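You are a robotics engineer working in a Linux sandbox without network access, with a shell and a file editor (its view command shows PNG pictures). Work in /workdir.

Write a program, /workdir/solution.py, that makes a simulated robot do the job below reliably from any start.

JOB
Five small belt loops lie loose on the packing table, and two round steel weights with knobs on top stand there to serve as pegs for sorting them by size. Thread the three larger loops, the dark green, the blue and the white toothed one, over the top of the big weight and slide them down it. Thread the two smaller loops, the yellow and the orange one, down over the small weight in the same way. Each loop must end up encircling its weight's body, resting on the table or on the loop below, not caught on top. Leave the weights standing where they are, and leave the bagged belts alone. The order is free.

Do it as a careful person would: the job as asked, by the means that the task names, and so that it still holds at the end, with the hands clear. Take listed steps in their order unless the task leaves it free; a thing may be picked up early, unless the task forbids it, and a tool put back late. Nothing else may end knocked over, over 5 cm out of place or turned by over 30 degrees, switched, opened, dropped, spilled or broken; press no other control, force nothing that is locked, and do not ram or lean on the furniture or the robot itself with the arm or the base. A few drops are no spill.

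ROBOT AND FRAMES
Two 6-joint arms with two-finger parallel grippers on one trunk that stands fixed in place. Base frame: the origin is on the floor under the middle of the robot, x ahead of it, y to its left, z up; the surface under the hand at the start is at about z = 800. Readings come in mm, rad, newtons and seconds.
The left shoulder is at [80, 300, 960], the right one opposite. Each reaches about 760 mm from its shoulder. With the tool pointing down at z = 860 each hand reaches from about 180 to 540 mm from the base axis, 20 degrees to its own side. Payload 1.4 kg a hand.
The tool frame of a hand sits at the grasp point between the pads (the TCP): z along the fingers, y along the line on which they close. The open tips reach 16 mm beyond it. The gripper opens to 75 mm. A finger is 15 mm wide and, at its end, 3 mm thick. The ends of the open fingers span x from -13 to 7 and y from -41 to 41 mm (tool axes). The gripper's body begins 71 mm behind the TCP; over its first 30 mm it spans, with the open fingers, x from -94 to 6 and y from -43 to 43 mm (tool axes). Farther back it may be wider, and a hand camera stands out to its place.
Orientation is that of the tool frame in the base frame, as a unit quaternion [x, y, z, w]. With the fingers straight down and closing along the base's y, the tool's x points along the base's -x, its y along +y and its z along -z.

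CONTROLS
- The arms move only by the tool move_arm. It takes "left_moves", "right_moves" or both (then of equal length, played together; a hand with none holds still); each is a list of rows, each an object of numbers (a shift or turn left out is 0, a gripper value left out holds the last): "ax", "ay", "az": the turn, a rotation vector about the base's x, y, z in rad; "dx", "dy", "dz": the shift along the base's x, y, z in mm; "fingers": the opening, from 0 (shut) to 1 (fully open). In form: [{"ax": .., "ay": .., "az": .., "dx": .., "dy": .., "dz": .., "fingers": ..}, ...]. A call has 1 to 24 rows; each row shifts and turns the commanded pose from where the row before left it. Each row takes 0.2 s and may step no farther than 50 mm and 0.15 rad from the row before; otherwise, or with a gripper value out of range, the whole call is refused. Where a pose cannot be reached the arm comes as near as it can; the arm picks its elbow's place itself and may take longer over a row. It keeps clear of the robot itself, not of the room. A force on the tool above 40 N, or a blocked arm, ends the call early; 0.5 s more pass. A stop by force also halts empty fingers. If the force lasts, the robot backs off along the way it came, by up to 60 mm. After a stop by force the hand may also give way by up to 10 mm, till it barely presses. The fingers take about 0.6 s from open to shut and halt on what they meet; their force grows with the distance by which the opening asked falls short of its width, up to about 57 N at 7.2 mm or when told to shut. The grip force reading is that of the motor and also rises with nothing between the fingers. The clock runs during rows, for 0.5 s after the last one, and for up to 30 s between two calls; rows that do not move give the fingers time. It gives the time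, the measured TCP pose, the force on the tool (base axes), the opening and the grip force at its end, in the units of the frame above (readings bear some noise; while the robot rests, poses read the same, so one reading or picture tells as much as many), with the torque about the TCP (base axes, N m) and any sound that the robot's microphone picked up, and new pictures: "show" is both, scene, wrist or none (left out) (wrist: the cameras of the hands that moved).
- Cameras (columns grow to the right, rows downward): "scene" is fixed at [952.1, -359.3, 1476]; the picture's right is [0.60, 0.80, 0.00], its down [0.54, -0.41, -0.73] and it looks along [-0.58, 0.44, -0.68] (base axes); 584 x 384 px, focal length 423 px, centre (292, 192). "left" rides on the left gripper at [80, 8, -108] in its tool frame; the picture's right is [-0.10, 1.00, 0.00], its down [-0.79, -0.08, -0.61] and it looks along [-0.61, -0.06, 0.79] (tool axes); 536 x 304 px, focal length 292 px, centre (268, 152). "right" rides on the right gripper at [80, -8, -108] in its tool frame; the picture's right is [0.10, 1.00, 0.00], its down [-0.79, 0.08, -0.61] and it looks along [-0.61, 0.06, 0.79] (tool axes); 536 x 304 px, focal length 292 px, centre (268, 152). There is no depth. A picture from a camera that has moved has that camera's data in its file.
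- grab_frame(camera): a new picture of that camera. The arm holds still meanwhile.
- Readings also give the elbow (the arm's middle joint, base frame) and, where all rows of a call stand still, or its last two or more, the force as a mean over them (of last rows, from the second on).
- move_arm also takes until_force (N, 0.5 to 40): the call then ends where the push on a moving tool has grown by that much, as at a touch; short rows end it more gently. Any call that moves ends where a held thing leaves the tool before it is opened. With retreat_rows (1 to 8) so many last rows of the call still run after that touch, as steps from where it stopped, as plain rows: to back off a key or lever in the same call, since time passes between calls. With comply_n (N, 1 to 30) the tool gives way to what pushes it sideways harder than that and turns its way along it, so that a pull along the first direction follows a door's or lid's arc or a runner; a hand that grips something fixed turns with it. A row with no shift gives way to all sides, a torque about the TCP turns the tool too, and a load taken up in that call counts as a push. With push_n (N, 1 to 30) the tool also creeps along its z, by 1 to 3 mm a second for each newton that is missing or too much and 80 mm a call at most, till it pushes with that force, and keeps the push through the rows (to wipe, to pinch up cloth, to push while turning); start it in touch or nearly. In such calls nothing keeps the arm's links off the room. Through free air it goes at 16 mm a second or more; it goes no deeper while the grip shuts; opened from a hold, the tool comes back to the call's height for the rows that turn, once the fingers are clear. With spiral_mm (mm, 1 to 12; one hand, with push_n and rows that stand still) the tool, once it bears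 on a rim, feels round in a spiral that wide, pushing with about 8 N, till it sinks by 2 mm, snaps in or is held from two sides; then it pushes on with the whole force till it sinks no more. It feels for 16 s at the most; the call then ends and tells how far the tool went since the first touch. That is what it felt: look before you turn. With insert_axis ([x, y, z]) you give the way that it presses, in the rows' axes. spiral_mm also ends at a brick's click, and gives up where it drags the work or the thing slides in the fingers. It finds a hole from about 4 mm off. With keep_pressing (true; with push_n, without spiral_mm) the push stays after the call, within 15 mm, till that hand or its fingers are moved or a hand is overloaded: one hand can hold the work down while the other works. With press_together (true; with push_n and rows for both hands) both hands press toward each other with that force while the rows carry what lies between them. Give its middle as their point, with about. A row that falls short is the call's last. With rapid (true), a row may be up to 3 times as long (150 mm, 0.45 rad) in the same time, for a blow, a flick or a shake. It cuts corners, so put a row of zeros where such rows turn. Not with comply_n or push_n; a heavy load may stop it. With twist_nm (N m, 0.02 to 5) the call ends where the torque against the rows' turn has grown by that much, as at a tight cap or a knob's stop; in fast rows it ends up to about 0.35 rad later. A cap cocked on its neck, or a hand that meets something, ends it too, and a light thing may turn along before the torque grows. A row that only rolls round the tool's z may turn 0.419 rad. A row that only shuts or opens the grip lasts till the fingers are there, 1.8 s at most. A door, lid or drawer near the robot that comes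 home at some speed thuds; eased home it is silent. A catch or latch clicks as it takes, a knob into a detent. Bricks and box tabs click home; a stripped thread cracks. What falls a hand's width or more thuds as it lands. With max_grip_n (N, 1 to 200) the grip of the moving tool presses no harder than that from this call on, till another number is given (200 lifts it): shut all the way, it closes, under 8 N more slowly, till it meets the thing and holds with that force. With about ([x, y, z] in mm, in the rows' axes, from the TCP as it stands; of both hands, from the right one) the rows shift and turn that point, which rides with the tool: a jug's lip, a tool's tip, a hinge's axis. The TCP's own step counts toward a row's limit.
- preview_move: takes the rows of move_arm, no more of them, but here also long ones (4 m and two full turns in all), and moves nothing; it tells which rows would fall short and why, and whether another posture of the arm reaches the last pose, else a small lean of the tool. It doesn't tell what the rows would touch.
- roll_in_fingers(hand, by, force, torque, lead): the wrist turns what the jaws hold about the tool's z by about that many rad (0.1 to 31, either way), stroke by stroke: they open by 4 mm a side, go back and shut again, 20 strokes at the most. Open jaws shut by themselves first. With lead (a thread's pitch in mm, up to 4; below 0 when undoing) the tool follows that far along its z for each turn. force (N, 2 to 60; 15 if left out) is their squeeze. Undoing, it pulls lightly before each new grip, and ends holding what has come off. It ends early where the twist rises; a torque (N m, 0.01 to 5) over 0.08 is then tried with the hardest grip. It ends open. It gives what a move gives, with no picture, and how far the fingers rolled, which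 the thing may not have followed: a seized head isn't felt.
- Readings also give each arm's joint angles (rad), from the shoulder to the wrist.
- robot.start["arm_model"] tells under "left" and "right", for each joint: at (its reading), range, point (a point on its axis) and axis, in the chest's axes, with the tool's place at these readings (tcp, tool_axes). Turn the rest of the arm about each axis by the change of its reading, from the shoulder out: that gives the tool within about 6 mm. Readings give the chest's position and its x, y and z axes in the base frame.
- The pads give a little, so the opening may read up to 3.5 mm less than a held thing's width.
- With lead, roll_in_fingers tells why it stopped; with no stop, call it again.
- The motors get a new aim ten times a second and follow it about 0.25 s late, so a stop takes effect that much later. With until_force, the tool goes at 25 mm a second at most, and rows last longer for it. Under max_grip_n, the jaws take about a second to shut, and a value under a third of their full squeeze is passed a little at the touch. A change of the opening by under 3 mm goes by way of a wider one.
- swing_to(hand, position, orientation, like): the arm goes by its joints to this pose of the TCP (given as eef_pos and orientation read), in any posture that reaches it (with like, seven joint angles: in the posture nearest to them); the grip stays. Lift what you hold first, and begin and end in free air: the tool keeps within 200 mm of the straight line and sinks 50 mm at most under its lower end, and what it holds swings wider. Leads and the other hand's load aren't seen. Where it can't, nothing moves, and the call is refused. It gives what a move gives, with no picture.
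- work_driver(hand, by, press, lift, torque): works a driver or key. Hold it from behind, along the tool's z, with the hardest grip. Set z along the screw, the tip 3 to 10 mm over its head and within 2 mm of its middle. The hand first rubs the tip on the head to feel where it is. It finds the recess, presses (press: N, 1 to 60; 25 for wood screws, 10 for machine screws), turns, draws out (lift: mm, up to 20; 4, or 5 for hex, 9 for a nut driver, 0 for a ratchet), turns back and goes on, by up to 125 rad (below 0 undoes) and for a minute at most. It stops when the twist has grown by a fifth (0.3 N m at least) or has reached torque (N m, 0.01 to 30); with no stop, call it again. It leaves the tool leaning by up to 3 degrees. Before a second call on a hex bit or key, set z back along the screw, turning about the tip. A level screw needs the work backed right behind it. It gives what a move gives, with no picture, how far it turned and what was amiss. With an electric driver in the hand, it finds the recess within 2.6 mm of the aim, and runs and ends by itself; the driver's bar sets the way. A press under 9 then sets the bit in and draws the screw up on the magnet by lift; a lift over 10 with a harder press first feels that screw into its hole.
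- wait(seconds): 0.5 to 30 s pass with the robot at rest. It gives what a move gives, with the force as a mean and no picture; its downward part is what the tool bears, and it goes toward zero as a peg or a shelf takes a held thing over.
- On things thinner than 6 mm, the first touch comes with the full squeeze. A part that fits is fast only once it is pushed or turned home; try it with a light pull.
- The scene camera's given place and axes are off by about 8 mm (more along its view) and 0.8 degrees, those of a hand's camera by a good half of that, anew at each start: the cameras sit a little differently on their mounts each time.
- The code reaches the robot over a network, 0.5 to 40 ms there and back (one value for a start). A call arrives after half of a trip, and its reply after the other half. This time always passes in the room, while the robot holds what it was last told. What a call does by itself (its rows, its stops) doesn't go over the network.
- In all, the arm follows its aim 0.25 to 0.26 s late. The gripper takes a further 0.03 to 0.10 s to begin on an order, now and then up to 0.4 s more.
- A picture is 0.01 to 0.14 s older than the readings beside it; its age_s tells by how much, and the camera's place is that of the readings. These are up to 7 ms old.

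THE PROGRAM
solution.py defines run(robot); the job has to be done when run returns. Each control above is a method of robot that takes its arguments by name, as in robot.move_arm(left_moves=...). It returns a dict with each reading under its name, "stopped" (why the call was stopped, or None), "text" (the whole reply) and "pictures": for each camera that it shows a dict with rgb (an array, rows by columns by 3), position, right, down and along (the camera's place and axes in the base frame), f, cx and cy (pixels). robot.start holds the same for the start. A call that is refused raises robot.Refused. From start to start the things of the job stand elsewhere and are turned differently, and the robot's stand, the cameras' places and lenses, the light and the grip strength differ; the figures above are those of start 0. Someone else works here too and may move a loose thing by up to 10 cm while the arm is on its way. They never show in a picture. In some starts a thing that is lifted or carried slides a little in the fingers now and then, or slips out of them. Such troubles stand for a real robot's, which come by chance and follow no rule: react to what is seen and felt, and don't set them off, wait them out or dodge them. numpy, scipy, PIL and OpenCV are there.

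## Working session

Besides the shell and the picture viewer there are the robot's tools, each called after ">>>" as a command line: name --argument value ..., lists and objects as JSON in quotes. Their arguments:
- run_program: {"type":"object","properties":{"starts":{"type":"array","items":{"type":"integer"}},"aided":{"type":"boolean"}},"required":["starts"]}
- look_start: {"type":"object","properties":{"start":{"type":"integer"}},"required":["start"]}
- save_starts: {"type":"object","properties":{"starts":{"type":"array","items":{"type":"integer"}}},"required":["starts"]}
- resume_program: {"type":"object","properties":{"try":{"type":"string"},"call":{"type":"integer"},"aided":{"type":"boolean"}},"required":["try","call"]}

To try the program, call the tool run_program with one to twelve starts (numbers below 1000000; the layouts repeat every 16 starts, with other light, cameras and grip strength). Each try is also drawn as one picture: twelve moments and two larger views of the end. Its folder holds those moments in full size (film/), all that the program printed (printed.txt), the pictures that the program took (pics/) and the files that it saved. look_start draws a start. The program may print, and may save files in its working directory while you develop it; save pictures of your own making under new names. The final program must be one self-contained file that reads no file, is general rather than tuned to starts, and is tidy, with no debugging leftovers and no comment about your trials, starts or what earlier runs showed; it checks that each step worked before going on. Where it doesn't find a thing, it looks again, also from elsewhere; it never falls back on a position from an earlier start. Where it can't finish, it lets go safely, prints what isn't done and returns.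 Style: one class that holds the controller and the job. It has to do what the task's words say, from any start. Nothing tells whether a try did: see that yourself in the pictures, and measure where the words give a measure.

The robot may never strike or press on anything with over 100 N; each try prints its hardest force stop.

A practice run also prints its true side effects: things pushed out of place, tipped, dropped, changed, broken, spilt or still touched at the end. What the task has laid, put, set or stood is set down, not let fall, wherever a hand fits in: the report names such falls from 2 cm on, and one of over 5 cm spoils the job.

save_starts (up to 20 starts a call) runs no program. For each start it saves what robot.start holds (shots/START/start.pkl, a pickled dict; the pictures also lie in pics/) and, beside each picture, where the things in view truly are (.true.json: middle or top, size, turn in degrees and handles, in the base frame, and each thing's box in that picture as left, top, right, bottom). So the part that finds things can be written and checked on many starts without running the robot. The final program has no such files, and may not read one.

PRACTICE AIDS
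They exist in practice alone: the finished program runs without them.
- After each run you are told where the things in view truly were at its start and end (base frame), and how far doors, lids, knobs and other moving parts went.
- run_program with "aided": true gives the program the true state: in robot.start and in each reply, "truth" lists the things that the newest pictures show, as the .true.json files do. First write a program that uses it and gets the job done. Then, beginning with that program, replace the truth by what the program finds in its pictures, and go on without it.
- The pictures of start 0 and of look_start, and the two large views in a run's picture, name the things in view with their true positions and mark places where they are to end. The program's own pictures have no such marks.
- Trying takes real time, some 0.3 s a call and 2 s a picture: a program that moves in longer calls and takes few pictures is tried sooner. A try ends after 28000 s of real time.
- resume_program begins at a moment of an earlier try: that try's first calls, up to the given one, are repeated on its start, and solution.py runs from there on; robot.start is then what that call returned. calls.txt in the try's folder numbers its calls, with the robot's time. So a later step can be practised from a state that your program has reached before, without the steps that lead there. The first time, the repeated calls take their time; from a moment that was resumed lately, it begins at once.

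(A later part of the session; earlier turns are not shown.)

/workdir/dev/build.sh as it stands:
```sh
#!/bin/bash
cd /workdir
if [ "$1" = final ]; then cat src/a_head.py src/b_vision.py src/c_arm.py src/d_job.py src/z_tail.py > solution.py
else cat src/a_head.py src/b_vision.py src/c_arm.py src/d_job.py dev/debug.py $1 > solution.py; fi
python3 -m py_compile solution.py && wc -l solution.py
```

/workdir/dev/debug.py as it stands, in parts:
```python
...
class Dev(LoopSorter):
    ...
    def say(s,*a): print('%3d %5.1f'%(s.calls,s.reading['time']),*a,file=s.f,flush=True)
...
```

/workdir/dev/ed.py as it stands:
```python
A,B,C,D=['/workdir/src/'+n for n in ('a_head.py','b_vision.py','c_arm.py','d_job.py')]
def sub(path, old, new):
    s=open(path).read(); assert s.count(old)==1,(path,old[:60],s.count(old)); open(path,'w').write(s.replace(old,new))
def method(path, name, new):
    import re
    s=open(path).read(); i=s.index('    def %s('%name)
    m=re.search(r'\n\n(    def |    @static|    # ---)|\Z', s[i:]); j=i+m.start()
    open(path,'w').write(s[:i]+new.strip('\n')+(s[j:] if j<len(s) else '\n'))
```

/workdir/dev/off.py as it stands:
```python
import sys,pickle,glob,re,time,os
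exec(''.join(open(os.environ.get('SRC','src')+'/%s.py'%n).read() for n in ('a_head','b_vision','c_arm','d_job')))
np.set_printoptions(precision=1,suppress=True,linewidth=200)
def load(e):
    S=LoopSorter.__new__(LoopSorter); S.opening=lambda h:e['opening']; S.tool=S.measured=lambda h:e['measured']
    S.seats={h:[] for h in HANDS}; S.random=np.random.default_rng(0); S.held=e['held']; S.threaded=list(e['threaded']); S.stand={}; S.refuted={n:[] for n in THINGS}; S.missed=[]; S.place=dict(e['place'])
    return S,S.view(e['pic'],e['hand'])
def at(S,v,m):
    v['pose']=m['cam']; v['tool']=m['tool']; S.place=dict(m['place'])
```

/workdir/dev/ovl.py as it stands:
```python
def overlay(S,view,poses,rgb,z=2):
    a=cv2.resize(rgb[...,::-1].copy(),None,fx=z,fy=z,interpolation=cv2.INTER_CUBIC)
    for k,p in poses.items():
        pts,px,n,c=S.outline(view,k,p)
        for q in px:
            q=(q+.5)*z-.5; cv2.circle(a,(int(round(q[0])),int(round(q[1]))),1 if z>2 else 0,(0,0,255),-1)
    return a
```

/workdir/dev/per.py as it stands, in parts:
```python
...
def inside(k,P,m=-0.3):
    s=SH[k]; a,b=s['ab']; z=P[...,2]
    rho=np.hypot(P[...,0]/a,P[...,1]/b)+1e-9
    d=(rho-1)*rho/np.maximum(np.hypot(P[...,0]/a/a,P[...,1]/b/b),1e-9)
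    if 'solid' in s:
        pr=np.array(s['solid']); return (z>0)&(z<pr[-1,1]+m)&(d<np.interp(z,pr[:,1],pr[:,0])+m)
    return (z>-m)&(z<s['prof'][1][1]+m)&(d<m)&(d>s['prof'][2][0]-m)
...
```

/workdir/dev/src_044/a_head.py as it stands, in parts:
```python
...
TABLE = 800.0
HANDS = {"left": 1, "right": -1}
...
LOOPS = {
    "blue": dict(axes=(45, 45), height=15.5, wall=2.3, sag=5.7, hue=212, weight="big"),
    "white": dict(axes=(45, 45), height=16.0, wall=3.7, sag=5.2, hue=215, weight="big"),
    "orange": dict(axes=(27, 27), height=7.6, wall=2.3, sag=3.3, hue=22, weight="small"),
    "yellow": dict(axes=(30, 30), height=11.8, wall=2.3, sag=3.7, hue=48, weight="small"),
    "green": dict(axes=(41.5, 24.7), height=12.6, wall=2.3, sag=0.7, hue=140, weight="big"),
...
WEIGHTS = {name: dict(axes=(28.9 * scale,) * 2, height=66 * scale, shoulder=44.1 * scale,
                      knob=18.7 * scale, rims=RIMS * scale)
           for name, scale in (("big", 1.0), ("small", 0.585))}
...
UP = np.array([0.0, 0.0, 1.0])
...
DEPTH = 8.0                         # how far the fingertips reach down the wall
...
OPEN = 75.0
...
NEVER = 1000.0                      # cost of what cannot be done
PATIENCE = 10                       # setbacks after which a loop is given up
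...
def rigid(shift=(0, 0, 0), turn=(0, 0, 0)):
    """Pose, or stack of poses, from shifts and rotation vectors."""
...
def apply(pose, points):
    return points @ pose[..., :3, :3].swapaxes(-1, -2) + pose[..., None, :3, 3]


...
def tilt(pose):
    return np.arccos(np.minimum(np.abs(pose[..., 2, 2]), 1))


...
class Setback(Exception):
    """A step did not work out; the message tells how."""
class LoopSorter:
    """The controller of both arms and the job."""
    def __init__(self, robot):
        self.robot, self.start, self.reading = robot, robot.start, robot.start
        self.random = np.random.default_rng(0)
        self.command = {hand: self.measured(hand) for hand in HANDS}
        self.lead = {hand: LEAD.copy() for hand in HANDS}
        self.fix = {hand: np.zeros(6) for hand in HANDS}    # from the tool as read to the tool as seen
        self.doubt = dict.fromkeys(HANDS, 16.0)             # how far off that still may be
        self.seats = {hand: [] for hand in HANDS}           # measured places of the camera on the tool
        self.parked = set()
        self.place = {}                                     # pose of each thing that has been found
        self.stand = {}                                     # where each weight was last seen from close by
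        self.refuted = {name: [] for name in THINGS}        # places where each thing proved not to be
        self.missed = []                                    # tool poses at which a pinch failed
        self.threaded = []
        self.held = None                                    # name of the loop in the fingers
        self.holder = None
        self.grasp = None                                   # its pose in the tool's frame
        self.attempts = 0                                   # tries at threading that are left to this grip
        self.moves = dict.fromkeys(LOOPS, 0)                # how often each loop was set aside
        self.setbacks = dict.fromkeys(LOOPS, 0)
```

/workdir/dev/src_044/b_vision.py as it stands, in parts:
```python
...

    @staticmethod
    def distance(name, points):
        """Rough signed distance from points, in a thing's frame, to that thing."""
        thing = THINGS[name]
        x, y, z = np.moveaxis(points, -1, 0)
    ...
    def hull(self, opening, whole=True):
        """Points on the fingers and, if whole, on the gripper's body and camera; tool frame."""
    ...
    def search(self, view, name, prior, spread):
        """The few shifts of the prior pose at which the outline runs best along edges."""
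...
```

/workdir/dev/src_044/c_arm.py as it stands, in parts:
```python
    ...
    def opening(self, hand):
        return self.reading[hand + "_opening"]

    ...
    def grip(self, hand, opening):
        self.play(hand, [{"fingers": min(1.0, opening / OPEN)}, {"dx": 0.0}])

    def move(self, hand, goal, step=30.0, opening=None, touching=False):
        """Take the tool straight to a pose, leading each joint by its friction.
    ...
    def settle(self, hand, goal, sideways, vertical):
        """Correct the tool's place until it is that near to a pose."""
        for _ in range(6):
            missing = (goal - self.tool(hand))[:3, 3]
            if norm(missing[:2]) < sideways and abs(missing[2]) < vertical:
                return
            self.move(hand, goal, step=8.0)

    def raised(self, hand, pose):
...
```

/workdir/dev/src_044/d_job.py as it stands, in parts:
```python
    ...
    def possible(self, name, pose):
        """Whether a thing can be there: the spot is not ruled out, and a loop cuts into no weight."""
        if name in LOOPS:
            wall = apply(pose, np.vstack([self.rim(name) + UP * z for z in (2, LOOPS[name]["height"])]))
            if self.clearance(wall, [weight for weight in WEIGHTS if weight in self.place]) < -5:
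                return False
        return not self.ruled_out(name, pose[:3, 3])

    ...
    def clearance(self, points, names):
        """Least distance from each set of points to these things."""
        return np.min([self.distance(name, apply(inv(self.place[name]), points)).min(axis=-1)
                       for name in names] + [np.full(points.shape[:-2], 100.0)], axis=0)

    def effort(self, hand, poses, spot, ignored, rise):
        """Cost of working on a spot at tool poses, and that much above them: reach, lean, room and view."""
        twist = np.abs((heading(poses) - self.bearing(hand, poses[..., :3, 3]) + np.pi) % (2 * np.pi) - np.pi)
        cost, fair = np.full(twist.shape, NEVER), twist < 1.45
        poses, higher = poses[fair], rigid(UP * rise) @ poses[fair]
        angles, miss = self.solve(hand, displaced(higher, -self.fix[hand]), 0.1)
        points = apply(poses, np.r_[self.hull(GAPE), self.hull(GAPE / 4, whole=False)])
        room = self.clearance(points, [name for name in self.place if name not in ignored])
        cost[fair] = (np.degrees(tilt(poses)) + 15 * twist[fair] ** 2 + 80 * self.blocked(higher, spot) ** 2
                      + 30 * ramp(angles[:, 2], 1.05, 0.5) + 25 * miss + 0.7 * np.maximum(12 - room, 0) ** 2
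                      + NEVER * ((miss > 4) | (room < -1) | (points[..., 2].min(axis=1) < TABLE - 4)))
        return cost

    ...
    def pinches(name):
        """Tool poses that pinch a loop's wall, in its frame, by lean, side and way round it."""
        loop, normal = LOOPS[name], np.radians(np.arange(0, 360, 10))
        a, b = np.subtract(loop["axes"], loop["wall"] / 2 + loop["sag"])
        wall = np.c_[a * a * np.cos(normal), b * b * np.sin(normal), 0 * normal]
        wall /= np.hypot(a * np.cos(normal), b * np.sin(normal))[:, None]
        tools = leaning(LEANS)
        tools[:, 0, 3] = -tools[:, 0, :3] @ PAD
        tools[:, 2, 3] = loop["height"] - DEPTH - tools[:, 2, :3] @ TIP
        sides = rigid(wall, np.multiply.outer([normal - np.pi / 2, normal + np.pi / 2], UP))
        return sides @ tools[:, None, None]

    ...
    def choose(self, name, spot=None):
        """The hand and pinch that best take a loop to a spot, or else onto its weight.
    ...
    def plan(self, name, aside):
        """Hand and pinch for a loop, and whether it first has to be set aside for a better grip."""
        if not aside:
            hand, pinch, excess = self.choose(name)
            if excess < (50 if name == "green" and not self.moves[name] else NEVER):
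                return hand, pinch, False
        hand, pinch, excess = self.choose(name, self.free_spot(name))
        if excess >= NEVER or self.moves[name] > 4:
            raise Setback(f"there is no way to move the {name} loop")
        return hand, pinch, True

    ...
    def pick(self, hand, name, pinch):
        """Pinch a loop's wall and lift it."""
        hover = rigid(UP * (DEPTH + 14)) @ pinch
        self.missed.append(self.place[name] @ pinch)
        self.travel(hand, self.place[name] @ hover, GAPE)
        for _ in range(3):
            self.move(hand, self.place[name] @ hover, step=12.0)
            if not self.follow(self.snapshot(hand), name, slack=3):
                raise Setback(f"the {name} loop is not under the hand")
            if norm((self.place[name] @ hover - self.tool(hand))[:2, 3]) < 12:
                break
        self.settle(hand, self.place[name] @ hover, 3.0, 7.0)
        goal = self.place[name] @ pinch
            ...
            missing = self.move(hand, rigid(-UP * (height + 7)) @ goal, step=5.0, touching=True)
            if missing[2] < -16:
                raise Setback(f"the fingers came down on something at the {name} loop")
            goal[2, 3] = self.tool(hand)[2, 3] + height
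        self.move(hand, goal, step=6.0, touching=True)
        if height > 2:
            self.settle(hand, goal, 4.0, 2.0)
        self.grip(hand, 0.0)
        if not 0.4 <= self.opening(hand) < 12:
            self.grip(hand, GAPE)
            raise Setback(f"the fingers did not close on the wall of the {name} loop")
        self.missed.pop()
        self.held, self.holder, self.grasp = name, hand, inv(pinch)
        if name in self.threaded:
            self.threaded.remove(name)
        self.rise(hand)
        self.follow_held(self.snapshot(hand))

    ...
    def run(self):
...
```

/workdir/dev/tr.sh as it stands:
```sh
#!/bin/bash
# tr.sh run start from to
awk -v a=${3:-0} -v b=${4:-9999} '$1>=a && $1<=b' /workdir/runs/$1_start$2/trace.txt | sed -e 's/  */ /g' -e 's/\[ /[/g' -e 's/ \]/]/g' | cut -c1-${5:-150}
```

```bash
cd /workdir; dev/tr.sh 043 186 56 100 190
```

```text
 56 99.2 TRUTH orange [516.0, 98.0, 898.0] -> [581.0, 180.0, 822.0] tilt 60
 56 99.2 discover v17 None orange False False [581.0, 180.0, 822.0] 60
 57 102.8 move r [518.6 -113.2 923.4] lean 18 hd 22 miss [-1.2 -0.6 -4.1] rot 0.6 F [5.1, 2.3, 2.8] op 75.0 
 58 103.5 fix [1. 9.2 2.6] [2. -4.1 0.]
 58 103.5 fix [-8.7 10.1 -3.4] [2.9 -4.8 0.]
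 58 103.5 discover v18 right orange [579.6 164.6 831.] 60 [581.0, 180.0, 822.0] 60
 59 108.1 move r [300. -380. 950.] lean 0 hd -17 miss [-1.4 -0.4 -1.1] rot 0.5 F [2.3, -0.3, 0.2] op 75.0 
 60 111.1 move l [537.8 175.5 903.1] lean 12 hd -15 miss [-0.5 1.3 -0.5] rot 0.4 F [-5.7, 1.6, -1.9] op 75.0 
 61 111.8 match v19 orange 0.70 [9. 20.1 -11.4] [6.6 -0. -0.] n 118 sp 22.0
 61 111.8 fix [-3.8 -5.5 13.4] [-4. 0.9 -0.]
 61 111.8 match v19 yellow 0.10 [-1.6 9.2 -0.1] [0. -0. -0.] n 63 sp 15.0
 61 111.8 match v19 small 0.51 [4.4 -21.1 -0.7] [-0.4 -0.1 -0.] n 217 sp 15.0
 61 111.8 CHOOSE orange None left lean 24 nu 50 excess 78
 62 117.2 move l [550.6 159.8 938.6] lean 74 hd 19 miss [1. -0. 2.5] rot 0.5 F [0.9, 0.5, 3.5] op 30.6 
 63 119.2 move l [550.6 159.8 865.5] lean 74 hd 19 miss [-3.4 0.4 -2.6] rot 0.5 F [-3.3, 0.6, 2.3] op 30.6 
 64 120.0 match v20 orange 0.63 [0.8 3.7 6.7] [-1.6 -2.5 0.] n 94 sp 11.3
 64 120.0 fix [-3.2 -10.1 7.6] [-2.4 3.4 0.1]
 65 121.3 move l [550.6 159.8 865.5] lean 74 hd 19 miss [-0.2 1.1 0.3] rot 0.3 F [1.1, -1.0, 3.1] op 30.6 
 66 122.9 move l [568.5 152.9 854.6] lean 74 hd 19 miss [-4.8 4. -13.2] rot 2.2 F [-3.8, 2.6, 6.4] op 30.6 T
 67 124.0 move l [568.5 152.9 854.6] lean 74 hd 19 miss [-4.8 2.4 -13.4] rot 2.4 F [-0.8, 1.4, 7.3] op 30.6 
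 68 125.3 move l [568.5 152.9 854.6] lean 74 hd 19 miss [-4.1 3.7 -13.7] rot 2.4 F [-0.2, 0.5, 5.1] op 30.6 
 69 126.5 move l [568.5 152.9 854.6] lean 74 hd 19 miss [-4.5 2.2 -13.4] rot 2.5 F [-1.4, 1.4, 8.9] op 30.6 
 70 127.6 move l [568.5 152.9 854.6] lean 74 hd 19 miss [-4.1 3.2 -13.1] rot 2.6 F [-0.9, 2.3, 8.7] op 30.6 
 71 128.8 move l [568.5 152.9 854.6] lean 74 hd 19 miss [-4.5 1. -13.] rot 2.7 F [-0.9, 1.0, 8.6] op 30.6 
 72 130.3 move l [568.5 152.9 854.6] lean 74 hd 19 miss [-3.8 3.2 -13.3] rot 3.0 F [-2.5, 2.9, 5.9] op 30.6 
 73 131.5 grip 0.0 -> 0.0
 74 132.6 grip 30.0 -> 29.9
 74 132.6 SETBACK the fingers did not close on the wall of the orange loop
 75 134.8 move l [572.3 150. 941.7] lean 76 hd 18 miss [-0.6 -1.9 3.6] rot 1.5 F [0.3, 0.4, -2.7] op 29.9 
 76 139.4 move l [537.8 175.5 903.1] lean 12 hd -15 miss [2.3 -3.7 7.] rot 1.8 F [5.8, -0.5, 1.7] op 75.0 
 77 140.1 TRUTH small [590.0, 176.0, 819.0] -> [601.0, 174.0, 819.0] tilt 0
 77 140.1 TRUTH orange [581.0, 180.0, 822.0] -> [591.0, 177.0, 822.0] tilt 60
 77 140.1 match v21 orange 0.61 [11.3 -4.4 -7.6] [1.9 1. -0.] n 85 sp 17.3
 77 140.1 fix [-15.8 -3.3 13.5] [-4.3 2.4 -0.]
 77 140.1 match v21 yellow 0.35 [-9.1 -48.3 2.2] [0.2 -0.3 -0.] n 74 sp 15.0
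 77 140.1 match v21 small 0.49 [5.4 -20.3 0.2] [-0.1 -0.3 -0.] n 221 sp 15.0
 77 140.1 CHOOSE orange None left lean 44 nu 30 excess 98
 78 146.5 move l [554.3 161.9 946.5] lean 76 hd 49 miss [-0. -1.1 6.7] rot 0.8 F [-4.7, 2.7, 2.1] op 29.9 
 79 148.5 move l [554.3 161.9 867.9] lean 76 hd 49 miss [-0.4 0.7 0.5] rot 0.4 F [-3.3, 1.1, 3.9] op 29.9 
 80 149.2 match v22 orange 0.67 [-0.5 2.2 6.1] [12.4 -4.7 0.] n 108 sp 14.2
 80 149.2 fix [-12.7 -1.9 9.8] [-10.7 7.1 0.]
 81 152.2 move l [554.2 158.1 867.4] lean 78 hd 42 miss [-5.6 4. -26.5] rot 6.6 F [-5.7, 2.3, 8.3] op 29.9 
 82 154.2 move l [554.2 158.1 867.4] lean 78 hd 42 miss [-5.4 2.2 -25.9] rot 7.2 F [-1.9, 0.9, 7.7] op 29.9 
 83 156.2 move l [554.2 158.1 867.4] lean 78 hd 42 miss [-4.6 2.8 -25.6] rot 7.5 F [-2.1, 2.3, 7.1] op 29.9 
 84 158.3 move l [554.2 158.1 867.4] lean 78 hd 42 miss [-4.1 2. -25.1] rot 7.6 F [-3.3, 1.9, 8.5] op 29.9 
 85 160.5 move l [554.2 158.1 867.4] lean 78 hd 42 miss [-3.5 2.4 -24.8] rot 8.2 F [-1.9, 0.7, 6.7] op 29.9 
 86 162.9 move l [554.2 158.1 867.4] lean 78 hd 42 miss [-5.8 2.9 -26.1] rot 7.6 F [-6.8, 4.4, 9.7] op 29.9 
 87 165.3 move l [572.1 152.4 855.9] lean 78 hd 42 miss [-7.6 4.4 -38.1] rot 9.4 F [-7.1, 4.8, 12.0] op 29.9 T
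 88 167.7 move l [572.1 152.4 855.9] lean 78 hd 42 miss [-6.4 2.3 -36.8] rot 10.2 F [-3.1, 2.0, 10.2] op 29.9 
 89 170.2 move l [572.1 152.4 855.9] lean 78 hd 42 miss [-5.1 3. -35.7] rot 10.9 F [-1.9, 0.6, 8.0] op 29.9 
 90 173.0 move l [572.1 152.4 855.9] lean 78 hd 42 miss [-7. 4. -35.9] rot 10.8 F [-6.2, 3.3, 9.5] op 29.9 
 91 175.8 move l [572.1 152.4 855.9] lean 78 hd 42 miss [-4.7 3.4 -35.3] rot 11.1 F [-2.7, 1.5, 10.1] op 29.9 
 92 178.6 move l [572.1 152.4 855.9] lean 78 hd 42 miss [-8.3 3.9 -36.3] rot 10.4 F [-5.2, 3.3, 10.8] op 29.9 
 93 181.2 move l [572.1 152.4 855.9] lean 78 hd 42 miss [-5.8 2.7 -35.4] rot 11.1 F [-0.3, -0.5, 7.0] op 29.9 
 94 182.3 grip 0.0 -> 0.0
 95 183.5 grip 30.0 -> 29.9
 95 183.5 SETBACK the fingers did not close on the wall of the orange loop
 96 185.7 move l [577.9 149.6 957.] lean 83 hd 42 miss [3.7 -2.3 14.] rot 3.2 F [4.3, -3.1, -5.7] op 29.9 
 98 191.8 move l [537.8 175.5 903.1] lean 12 hd -15 miss [6.5 -4.1 15.1] rot 3.0 F [-8.4, 4.2, -0.9] op 75.0 
 99 192.5 TRUTH yellow [483.0, 44.0, 806.0] -> [506.0, 44.0, 806.0] tilt 0
 99 192.5 match v23 orange 0.78 [-3.2 -4.3 -6.] [3.4 3.7 -0.] n 111 sp 20.6
 99 192.5 fix [-13.5 6. 11.5] [-14.1 3.5 -0.5]
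 99 192.5 match v23 yellow 0.07 [4.1 -27.9 0.7] [-0. 0. 0.] n 94 sp 15.0
 99 192.5 match v23 small 0.45 [-12.8 -18.6 -0.9] [0. -0.1 -0.] n 231 sp 15.0
 99 192.5 CHOOSE orange None left lean 30 nu 0 excess 103
100 195.2 move l [530.6 187.5 904.4] lean 14 hd -16 miss [6.3 -2.4 12.8] rot 2.3 F [-6.8, 2.4, -1.0] op 75.0 
```

```bash
cd /workdir; grep -l "no longer in the fingers" runs/*/printed.txt | xargs grep -L staged | while read f; do d=$(dirname $f); echo $d; [ -f $d/trace.txt ] && grep -B3 -A4 "no longer" $d/trace.txt | sed -e 's/  */ /g' | cut -c1-150; done
```

```text
runs/036_start134
 41 68.6 move r [454.2 -99.1 825.5] lean 35 hd 30 miss [-0.4 0.1 -0.5] rot 0.3 F [0.4, 1.6, -1.9] op 30.1 T
 42 69.7 grip 0.0 -> 6.6
 43 72.1 move r [454.9 -99.1 911.3] lean 35 hd 30 miss [0.6 0.2 1.1] rot 0.2 F [-0.7, 0.4, -2.6] op 6.6 
 44 74.0 SETBACK the white loop is no longer in the fingers
 45 74.8 SETBACK stopped in row 1 (right hand): the held thing left the tool; the commanded pose is now the measured one
 46 77.7 move r [ 300. -380. 950.] lean 0 hd -17 miss [-0.2 -0. -1.6] rot 0.5 F [3.1, -0.2, 1.6] op 0.0 
 47 77.7 TRUTH white [466.0, -126.0, 808.0] -> [576.0, -187.0, 815.0] tilt 10
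 47 77.7 discover v15 None white [ 590.4 -198.3 800. ] 0 [576.0, -187.0, 815.0] 10
runs/036_start143
 21 46.0 move r [ 530.6 -179.8 824.2] lean 40 hd 11 miss [1. 0.5 3.3] rot 0.7 F [0.2, 1.0, -1.8] op 30.6 T
 22 47.0 move r [ 530.6 -179.8 824.2] lean 40 hd 11 miss [-0.3 0.2 -0.1] rot 0.2 F [5.1, 2.1, -0.5] op 30.6 
 23 48.1 grip 0.0 -> 6.2
 24 50.9 SETBACK the blue loop is no longer in the fingers
 25 53.9 move r [ 300. -380. 950.] lean 0 hd -17 miss [ 0.7 0.4 -2.1] rot 0.2 F [5.5, -0.9, 1.4] op 0.0 
 26 53.9 TRUTH blue [519.0, -131.0, 808.0] -> [520.0, -139.0, 808.0] tilt 0
 26 53.9 discover v9 None blue [ 525.5 -152.9 800. ] 0 [520.0, -139.0, 808.0] 0
 27 57.0 move r [ 493.9 -162.9 902.6] lean 6 hd 18 miss [-0.9 1.9 0. ] rot 0.3 F [-8.6, -3.2, -1.5] op 74.8 
runs/037_start149
 13 23.1 move r [ 454.6 -215.2 823.8] lean 40 hd 10 miss [3.5 1.1 2.3] rot 0.5 F [1.1, -1.0, -2.8] op 30.8 T
 14 24.0 move r [ 454.6 -215.2 823.8] lean 40 hd 10 miss [0.9 0.4 0.8] rot 0.4 F [-0.7, 0.0, 0.3] op 30.8 
 15 25.3 grip 0.0 -> 5.1
 16 27.3 SETBACK the blue loop is no longer in the fingers
 17 28.3 move r [ 455.5 -216. 902.8] lean 40 hd 10 miss [1.1 0.5 4.8] rot 0.7 F [-1.5, 0.0, -3.2] op 0.0 
 18 31.0 move r [ 300. -380. 950.] lean 0 hd -17 miss [ 1.2 -1.1 4. ] rot 0.9 F [-6.0, 1.5, -2.6] op 0.0 
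 19 31.0 TRUTH blue [470.0, -159.0, 808.0] -> [476.0, -162.0, 808.0] tilt 0
 19 31.0 discover v6 None blue [ 461.2 -179.3 800. ] 0 [476.0, -162.0, 808.0] 0
```

```bash
cd /workdir; python3 dev/vw.py 043:183 14 15 16 && cp view/s.png view/a.png; python3 dev/vw.py 043:191 9 10 && cp view/s.png view/b.png; dev/tr.sh 043 183 37 44 170; dev/tr.sh 043 191 24 31 170
```

```text
 37 96.3 TRUTH orange [397.0, 50.0, 900.0] -> [459.0, 96.0, 822.0] tilt 61
 37 96.3 discover v13 None orange False False [459.0, 96.0, 822.0] 61
 38 100.0 move r [480.6 -94.9 923.4] lean 18 hd 26 miss [2.3 0.7 -1.9] rot 0.3 F [4.6, 1.8, 3.2] op 74.9 
 39 100.7 fix [-1. -24.1 -0.4] [-2.3 0.4 0.]
 39 100.7 fix [-1. -29.8 0.9] [-1.9 -0. -0.]
 39 100.7 discover v14 right orange [466.2 74.3 821.1] 60 [459.0, 96.0, 822.0] 61
 40 106.2 move r [300. -380. 950.] lean 0 hd -17 miss [-2.5 -0.2 -2.6] rot 0.4 F [2.4, 1.0, 0.3] op 74.9 
 41 109.2 move l [437.3 90.4 902.6] lean 6 hd -29 miss [0.7 0.9 -2.4] rot 0.2 F [-6.1, 3.4, -1.6] op 74.9 
 42 109.9 match v15 orange 0.69 [-1.9 2.4 -4.5] [-0.9 -4.6 -0.] n 110 sp 22.3
 42 109.9 fix [8.8 -25.6 5.5] [-1.4 3.6 0.]
 42 109.9 match v15 small 0.52 [-1.2 -0.9 3.1] [0.3 0.4 0.] n 197 sp 15.0
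 42 109.9 SETBACK the orange loop or its goal is out of reach
 43 111.8 move l [446.1 85.5 902.] lean 0 hd -29 miss [0.1 0.2 -1.4] rot 0.2 F [-4.8, 3.6, -0.8] op 74.9 
 44 112.5 match v16 orange 0.69 [0.3 -0.6 0.3] [-0.1 -0.1 -0.] n 112 sp 10.0
 44 112.5 fix [8.6 -25.1 5.3] [-1.4 3.7 0.]
 44 112.5 match v16 yellow 0.59 [-1.2 -1.9 5.4] [-0.2 0.5 0.] n 66 sp 15.0
 44 112.5 match v16 small 0.52 [1.2 -0.7 -1.8] [-0.2 0.1 -0.] n 198 sp 15.0
 44 112.5 SETBACK the orange loop or its goal is out of reach
 24 41.5 TRUTH white [560.0, 164.0, 903.0] -> [596.0, 48.0, 843.0] tilt 61
 24 41.5 discover v8 None white False False [596.0, 48.0, 843.0] 61
 25 47.2 move l [514.7 55.7 923.4] lean 18 hd -28 miss [-0.3 1.8 0.7] rot 0.3 F [-7.0, 3.3, -2.4] op 75.1 
 26 47.9 fix [5.4 -12.4 -5.3] [3.3 2.3 -0.]
 26 47.9 discover v9 left white False False [596.0, 48.0, 843.0] 61
 27 59.9 move l [389.5 131.1 992.] lean 0 hd -27 miss [0.7 -0.6 -0.6] rot 0.4 F [3.8, -2.4, 2.5] op 75.1 
 28 60.6 fix [1.7 -21.4 -5.3] [3.1 0.9 0.]
 28 60.6 fix [7.7 -17.2 -4.8] [2.8 0.8 0.]
 28 60.6 discover v10 left white [427.4 -59.9 800.] 0 [596.0, 48.0, 843.0] 61
 29 71.6 move l [300. 380. 950.] lean 0 hd 17 miss [-0.1 0.9 -0.6] rot 0.5 F [1.6, 0.0, 2.3] op 75.1 
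 30 74.8 move r [408.2 -72.5 902.] lean 0 hd 33 miss [2.7 -1.7 -2.3] rot 0.4 F [-5.7, -4.5, -1.2] op 75.1 
 31 75.5 match v11 white 0.33 [28.1 -80.1 -14.1] [3.6 -4.6 -0.] n 78 sp 27.9
 31 75.5 fix [5.7 -18.5 -3.3] [2.6 -0.4 0.]
 31 75.5 discover v11 right white [446. -156.4 810.] 45 [596.0, 48.0, 843.0] 61
```

View /workdir/view/a.png

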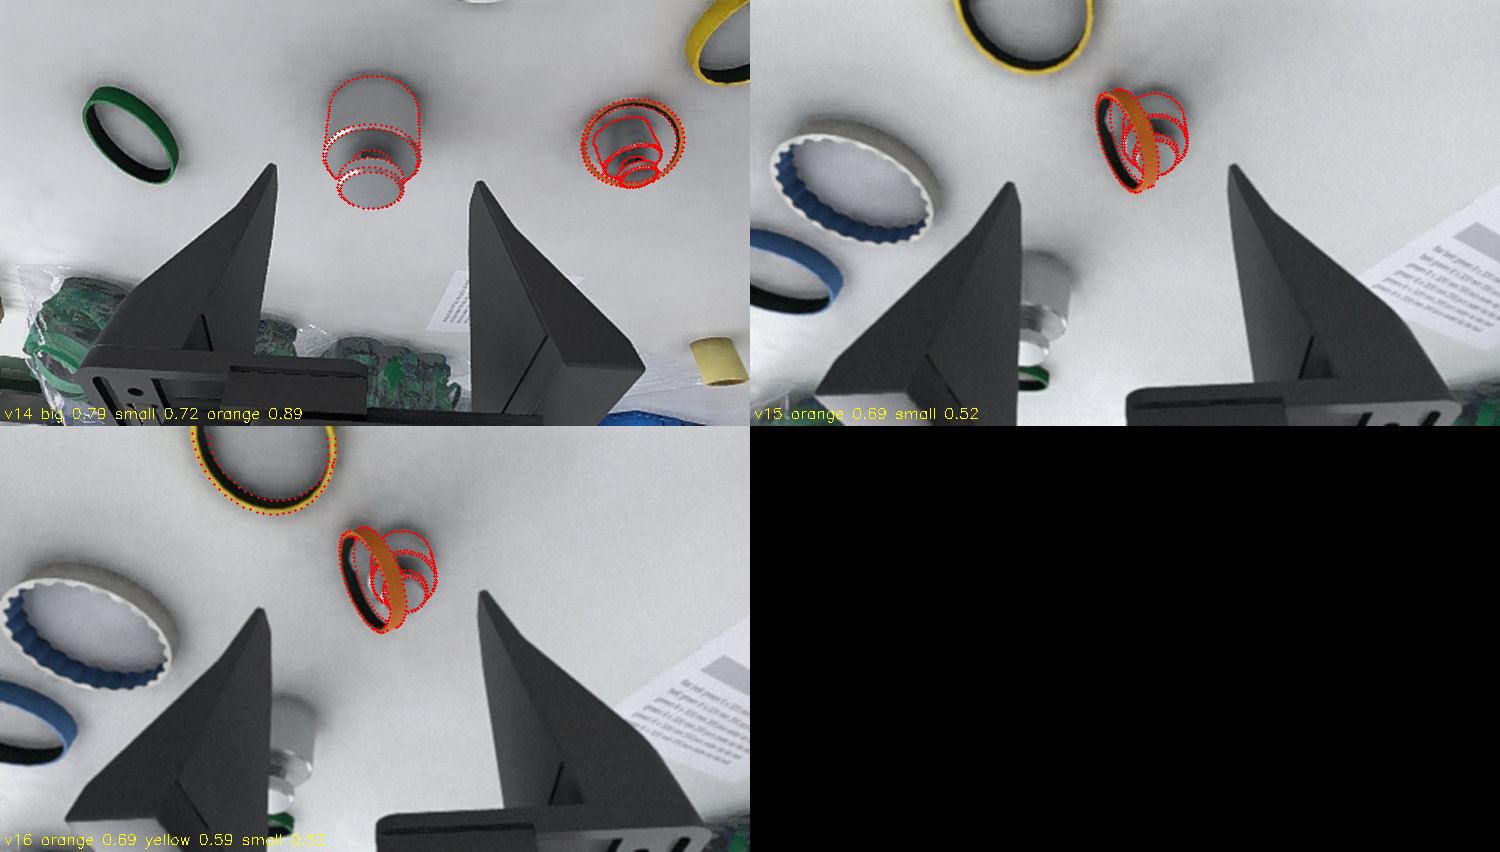

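View /workdir/view/b.png

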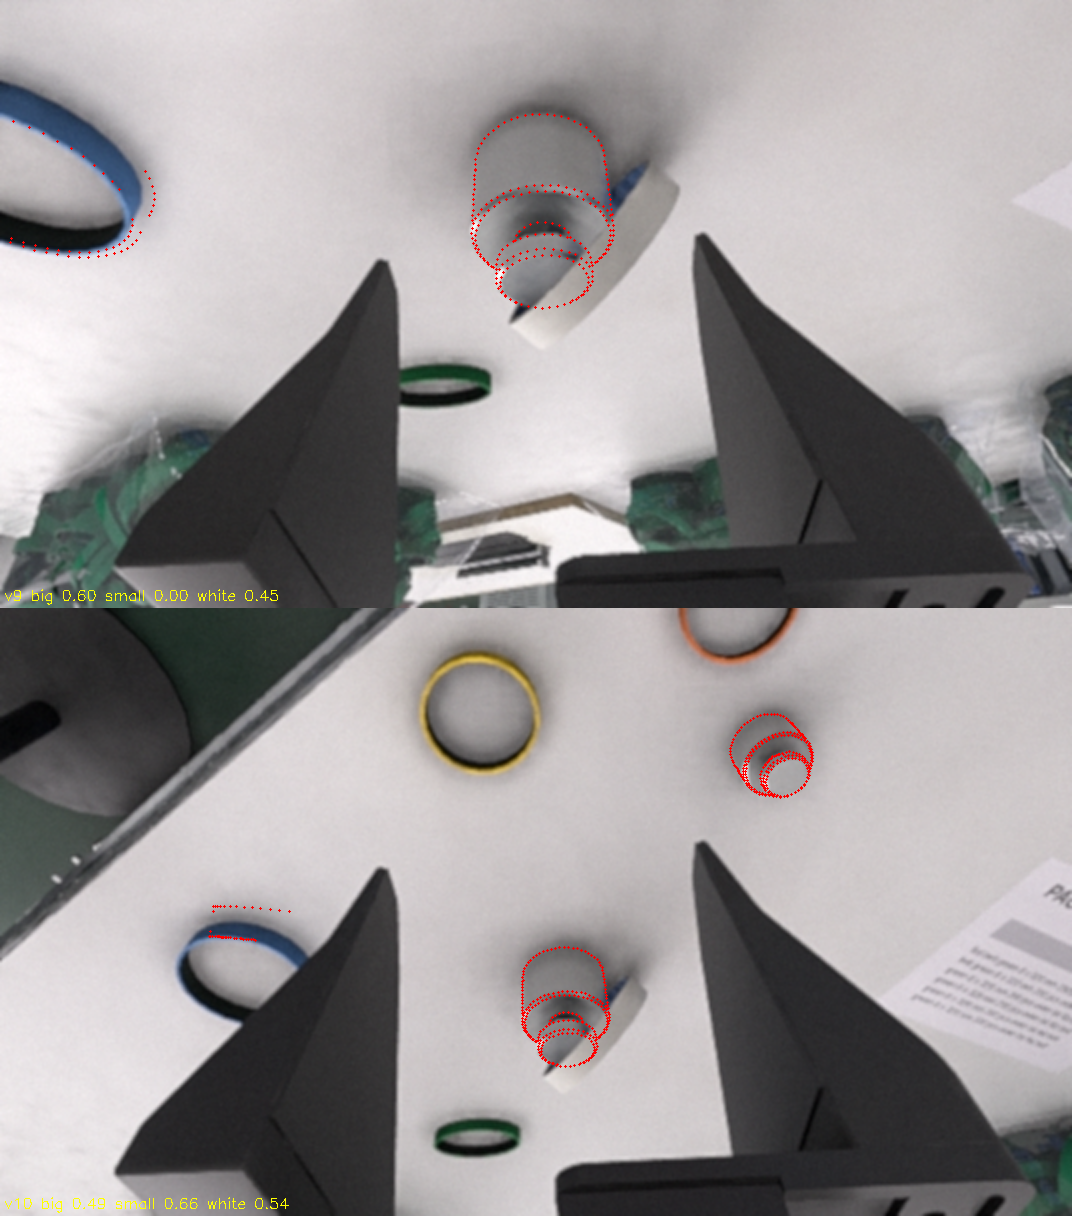

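```bash
cd /workdir; cat > dev/t_lean.py <<'E'
exec(open('dev/off.py').read())
import copy
st=pickle.load(open(sorted(glob.glob('shots/*/start.pkl'))[0],'rb'))
class R: start=st
for s,n,name in ((183,16,'orange'),(187,11,'orange'),(188,17,'yellow'),(186,18,'orange')):
    V=pickle.load(open('runs/043_start%d/views.pkl'%s,'rb')); S=LoopSorter(R); S.place=dict(V[n]['place']); w=S.place['small']
    print(s,name,(inv(w)@S.place[name])[:3,3],S.place[name][:3,2].round(2).tolist(),w[:3,3])
    P=S.place[name]@S.pinches(name)
    for g in (30,22,16,12):
        GAPE=g; out=[]
        for h in HANDS:
            c=S.effort(h,P,S.place[name][:3,3],[name],20)+NEVER*(tilt(P)>1); i=np.unravel_index(c.argmin(),c.shape)
            room=S.clearance(apply(P[i],S.hull(g)),['small'])
            out.append('%s c %.0f tilt %.0f room %.1f'%(h,c.min(),np.degrees(tilt(P[i])),room))
        print('  ',g,out)
E
python3 dev/t_lean.py; python3 - <<'E'
import glob,re,numpy as np
rows=[]
for f in glob.glob('/workdir/runs/04[2]_*/trace.txt')+glob.glob('/workdir/runs/03[567]_*/trace.txt'):
    prev=None
    for l in open(f):
        m=re.search(r'move (\w) \[(.*?)\] lean (\d+).*miss \[(.*?)\]',l)
        if m:
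            v=np.array(m[4].split(),float); same=prev==m[2]; prev=m[2]
            rows.append((np.linalg.norm(v),same,l.rstrip().endswith('T'),f.split('/')[3],re.sub(' +',' ',l.strip())[:120]))
a=[r for r in rows if not r[2]]
print(len(a),np.percentile([r[0] for r in a],[50,90,99,99.9]))
b=[r for r in a if r[1]]; print(len(b),np.percentile([r[0] for r in b],[50,90,99]))
for r in sorted(b)[-6:]: print(r[3:])
for r in sorted(a)[-6:]: print(r[3:])
E
```

```text
183 orange [ -6.7 -12.   21.1] [-0.42, -0.75, 0.51] [472.9  86.3 800. ]
   30 ['left c 1000 tilt 57 room -1.1', 'right c 1000 tilt 54 room -4.6']
   22 ['left c 147 tilt 32 room 0.4', 'right c 1000 tilt 54 room -3.1']
   16 ['left c 118 tilt 32 room 2.3', 'right c 1000 tilt 54 room -0.3']
   12 ['left c 101 tilt 32 room 3.7', 'right c 1000 tilt 54 room 0.9']
187 orange [-2.9 -3.4 22.2] [-0.61, -0.44, 0.65] [477.  259.4 800. ]
   30 ['left c 1000 tilt 49 room -12.8', 'right c 1000 tilt 49 room -12.8']
   22 ['left c 1000 tilt 49 room -6.2', 'right c 1000 tilt 49 room -6.2']
   16 ['left c 1000 tilt 49 room -5.3', 'right c 1000 tilt 49 room -5.3']
   12 ['left c 1000 tilt 49 room -4.0', 'right c 1000 tilt 49 room -4.0']
188 yellow [14.2 -3.2 18.7] [0.77, -0.12, 0.63] [543.9 135.4 800. ]
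   30 ['left c 1000 tilt 51 room 0.3', 'right c 1000 tilt 51 room 5.0']
   22 ['left c 1000 tilt 51 room 0.8', 'right c 1000 tilt 51 room 7.6']
   16 ['left c 1000 tilt 51 room -4.0', 'right c 1000 tilt 51 room 9.5']
   12 ['left c 1000 tilt 51 room -3.4', 'right c 1000 tilt 51 room 10.7']
186 orange [-13.9 -16.1  31. ] [-0.81, 0.31, 0.5] [593.5 180.7 800. ]
   30 ['left c 1000 tilt 57 room 3.5', 'right c 98 tilt 49 room 6.9']
   22 ['left c 1000 tilt 57 room 6.4', 'right c 82 tilt 56 room 8.6']
   16 ['left c 1000 tilt 57 room 8.6', 'right c 77 tilt 57 room 10.0']
   12 ['left c 1000 tilt 57 room 10.1', 'right c 75 tilt 57 room 11.1']
3973 [ 1.95192213  4.10414399  8.58222002 15.1393903 ]
449 [1.96468827 3.93364305 7.41886252]
('035_start134', '97 160.6 move l [632.5 156.6 849.2] lean 37 hd -10 miss [-3.3 0.6 -6.5] rot 1.4 F [6.2, -1.3, -0.3] op 1.3')
('037_start154', '250 742.8 move r [ 641.4 -138.4 836.1] lean 36 hd 36 miss [-3.6 -1.6 -6.4] rot 0.9 F [-1.6, -0.6, 1.7] op 29.4')
('037_start154', '248 740.8 move r [ 641.4 -138.4 836.1] lean 36 hd 36 miss [-3.6 -1.5 -6.6] rot 1.0 F [2.3, 0.2, 1.6] op 29.4')
('037_start154', '249 741.8 move r [ 641.4 -138.4 836.1] lean 36 hd 36 miss [-4. -1.5 -6.6] rot 0.9 F [-3.7, -2.1, 0.3] op 29.4')
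('035_start48', '149 241.0 move r [534.9 18.3 895. ] lean 34 hd 31 miss [2.1 2.4 7.2] rot 1.3 F [2.2, 1.1, -1.3] op 3.1')
('037_start154', '257 752.4 move r [ 513. -262.8 907.7] lean 35 hd 15 miss [ 7.8 -2.3 5.5] rot 0.7 F [-8.1, 0.2, -1.2] op 1.2')
('037_start154', '286 795.5 move r [ 436. -224.1 873.5] lean 51 hd 10 miss [ -6.6 -0.3 -13.2] rot 2.0 F [-5.0, 0.1, 8.8] op 1.6')
('035_start48', '126 202.0 move l [585.7 154.9 904.1] lean 20 hd 0 miss [ 0. -0.3 -15.1] rot 2.0 F [-13.3, 3.7, -3.5] op 7.1')
('037_start154', '241 729.6 move r [ 562.4 -181.1 943.4] lean 30 hd 13 miss [ 3.1 -0.5 16.1] rot 1.7 F [1.5, -0.3, -1.9] op 74.7')
('037_start154', '263 766.5 move r [ 435.5 -224.4 907.2] lean 51 hd 12 miss [11.2 2.6 12.5] rot 2.7 F [-4.1, -1.8, 0.8] op 1.2')
('037_start154', '231 691.4 move r [ 642.2 -136.9 902.6] lean 41 hd 11 miss [ 4.5 1.2 22.1] rot 2.1 F [8.9, 2.7, -0.8] op 29.8')
('037_start154', '256 751.0 move r [ 513. -262.8 907.7] lean 35 hd 15 miss [-35.4 -17.2 -36.1] rot 11.3 F [-1.8, 1.5, 1.0] op 1.2')
```

```bash
cd /workdir; cat > /tmp/e.py <<'E'
exec(open('dev/ed.py').read())
sub(A,'''        self.attempts = 0                                   # tries''','''        self.across = False                                 # whether the grip spans the whole loop
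        self.attempts = 0                                   # tries''')
sub(C,'''            self.move(hand, goal, step=8.0)
''','''            if norm(self.move(hand, goal, step=8.0)) > 11:
                raise Setback(f"something holds the {hand} hand up")
''')
sub(D,'''        """Whether a thing can be there: the spot is not ruled out, and a loop cuts into no weight."""
''','''        """Whether a thing can be there: the spot is not ruled out, and a loop cuts into nothing solid."""
''')
sub(D,'''            if self.clearance(wall, [weight for weight in WEIGHTS if weight in self.place]) < -5:
                return False
''','''            weights = [weight for weight in WEIGHTS if weight in self.place]
            if self.clearance(wall, weights) < -5 or wall[:, 2].min() < TABLE - 7:
                return False
''')
sub(D,'''        cost, fair = np.full(twist.shape, NEVER), twist < 1.45
''','''        cost, fair = np.full(twist.shape, NEVER), (twist < 1.45) & (tilt(poses) < 1)
''')
sub(D,'''        points = apply(poses, np.r_[self.hull(GAPE), self.hull(GAPE / 4, whole=False)])
''','''        wide, narrow = (OPEN, OPEN - 25) if self.across else (GAPE, GAPE / 4)
        points = apply(poses, np.r_[self.hull(wide), self.hull(narrow, whole=False)])
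''')
sub(D,'''    @staticmethod
    def pinches(name):
        """Tool poses that pinch a loop's wall, in its frame, by lean, side and way round it."""
''','''    def pinches(self, name):
        """Tool poses that pinch a loop's wall, or span it, in its frame, by lean, side and way round it."""
''')
sub(D,'''        sides = rigid(wall, np.multiply.outer(''','''        sides = rigid(wall * (not self.across), np.multiply.outer(''')
sub(D,'''        if not aside:
            hand, pinch, excess = self.choose(name)
''','''        # A small loop that leans on something leaves no room for a finger inside.
        self.across = tilt(self.place[name]) > 0.5 and 2 * LOOPS[name]["axes"][0] < OPEN - 10
        if not (aside or self.across):
            hand, pinch, excess = self.choose(name)
''')
sub(D,'''        """Pinch a loop's wall and lift it."""
        hover = rigid(UP * (DEPTH + 14)) @ pinch
''','''        """Grip a loop and lift it."""
        hover = rigid(UP * (DEPTH + 14)) @ pinch
        gape, thinnest, thickest = (OPEN, 40, 64) if self.across else (GAPE, 0.4, 12)
''')
sub(D,'''@ hover, GAPE)''','''@ hover, gape)''')
sub(D,'''        if not 0.4 <= self.opening(hand) < 12:
            self.grip(hand, GAPE)
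            raise Setback(f"the fingers did not close on the wall of the {name} loop")
''','''        if not thinnest <= self.opening(hand) < thickest:
            self.grip(hand, gape)
            raise Setback(f"the fingers did not close on the {name} loop")
''')
E
python3 /tmp/e.py; awk 'length>110 {print FILENAME": "FNR}' src/*.py; sed -i 's/for g in (30,22,16,12):/S.across=True; P=S.place[name]@S.pinches(name)\n    for g in (75,):/' dev/t_lean.py; python3 dev/t_lean.py
cat > dev/x5.py <<'E'
def experiment(d):
    rng=np.random.default_rng(int(d.start['right_eef_pos'][0]*10+d.start['left_eef_pos'][1]*1000))
    todo={str(rng.choice(['orange','yellow']))}
    for n in LOOPS:
        if n not in todo: d.setbacks[n]=PATIENCE
    lower=d.lower; count=[0]
    def slip(hand,st):
        name=d.held
        if count[0]>=2: return lower(hand,st)
        count[0]+=1; w=LOOPS[name]['weight']
        r=rng.uniform(.45,.9)*LOOPS[name]['axes'][0]; a=rng.uniform(0,6.3)
        g=rigid((r*np.cos(a),r*np.sin(a),0))@d.place[w]@st[0][0]@inv(d.grasp)
        d.move(hand,g); d.grip(hand,12); d.say('STAGED SLIP',name,r); print('staged',name,round(r)); d.grip(hand,0)
    d.lower=slip; d.report=lambda:print(d.threaded)
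    d.run()
E
dev/build.sh dev/x5.py
```

```text
src/d_job.py: 216
183 orange [ -6.7 -12.   21.1] [-0.42, -0.75, 0.51] [472.9  86.3 800. ]
1212 solution.pyTraceback (most recent call last):
  File "/workdir/dev/t_lean.py", line 13, in <module>
    c=S.effort(h,P,S.place[name][:3,3],[name],20)+NEVER*(tilt(P)>1); i=np.unravel_index(c.argmin(),c.shape)
      ~~~~~~~~^^^^^^^^^^^^^^^^^^^^^^^^^^^^^^^^^^^
  File "<string>", line 794, in effort
  File "<string>", line 502, in solve
    return umr_maximum(a, axis, None, out, keepdims, initial, where)
ValueError: zero-size array to reduction operation maximum which has no identity
```

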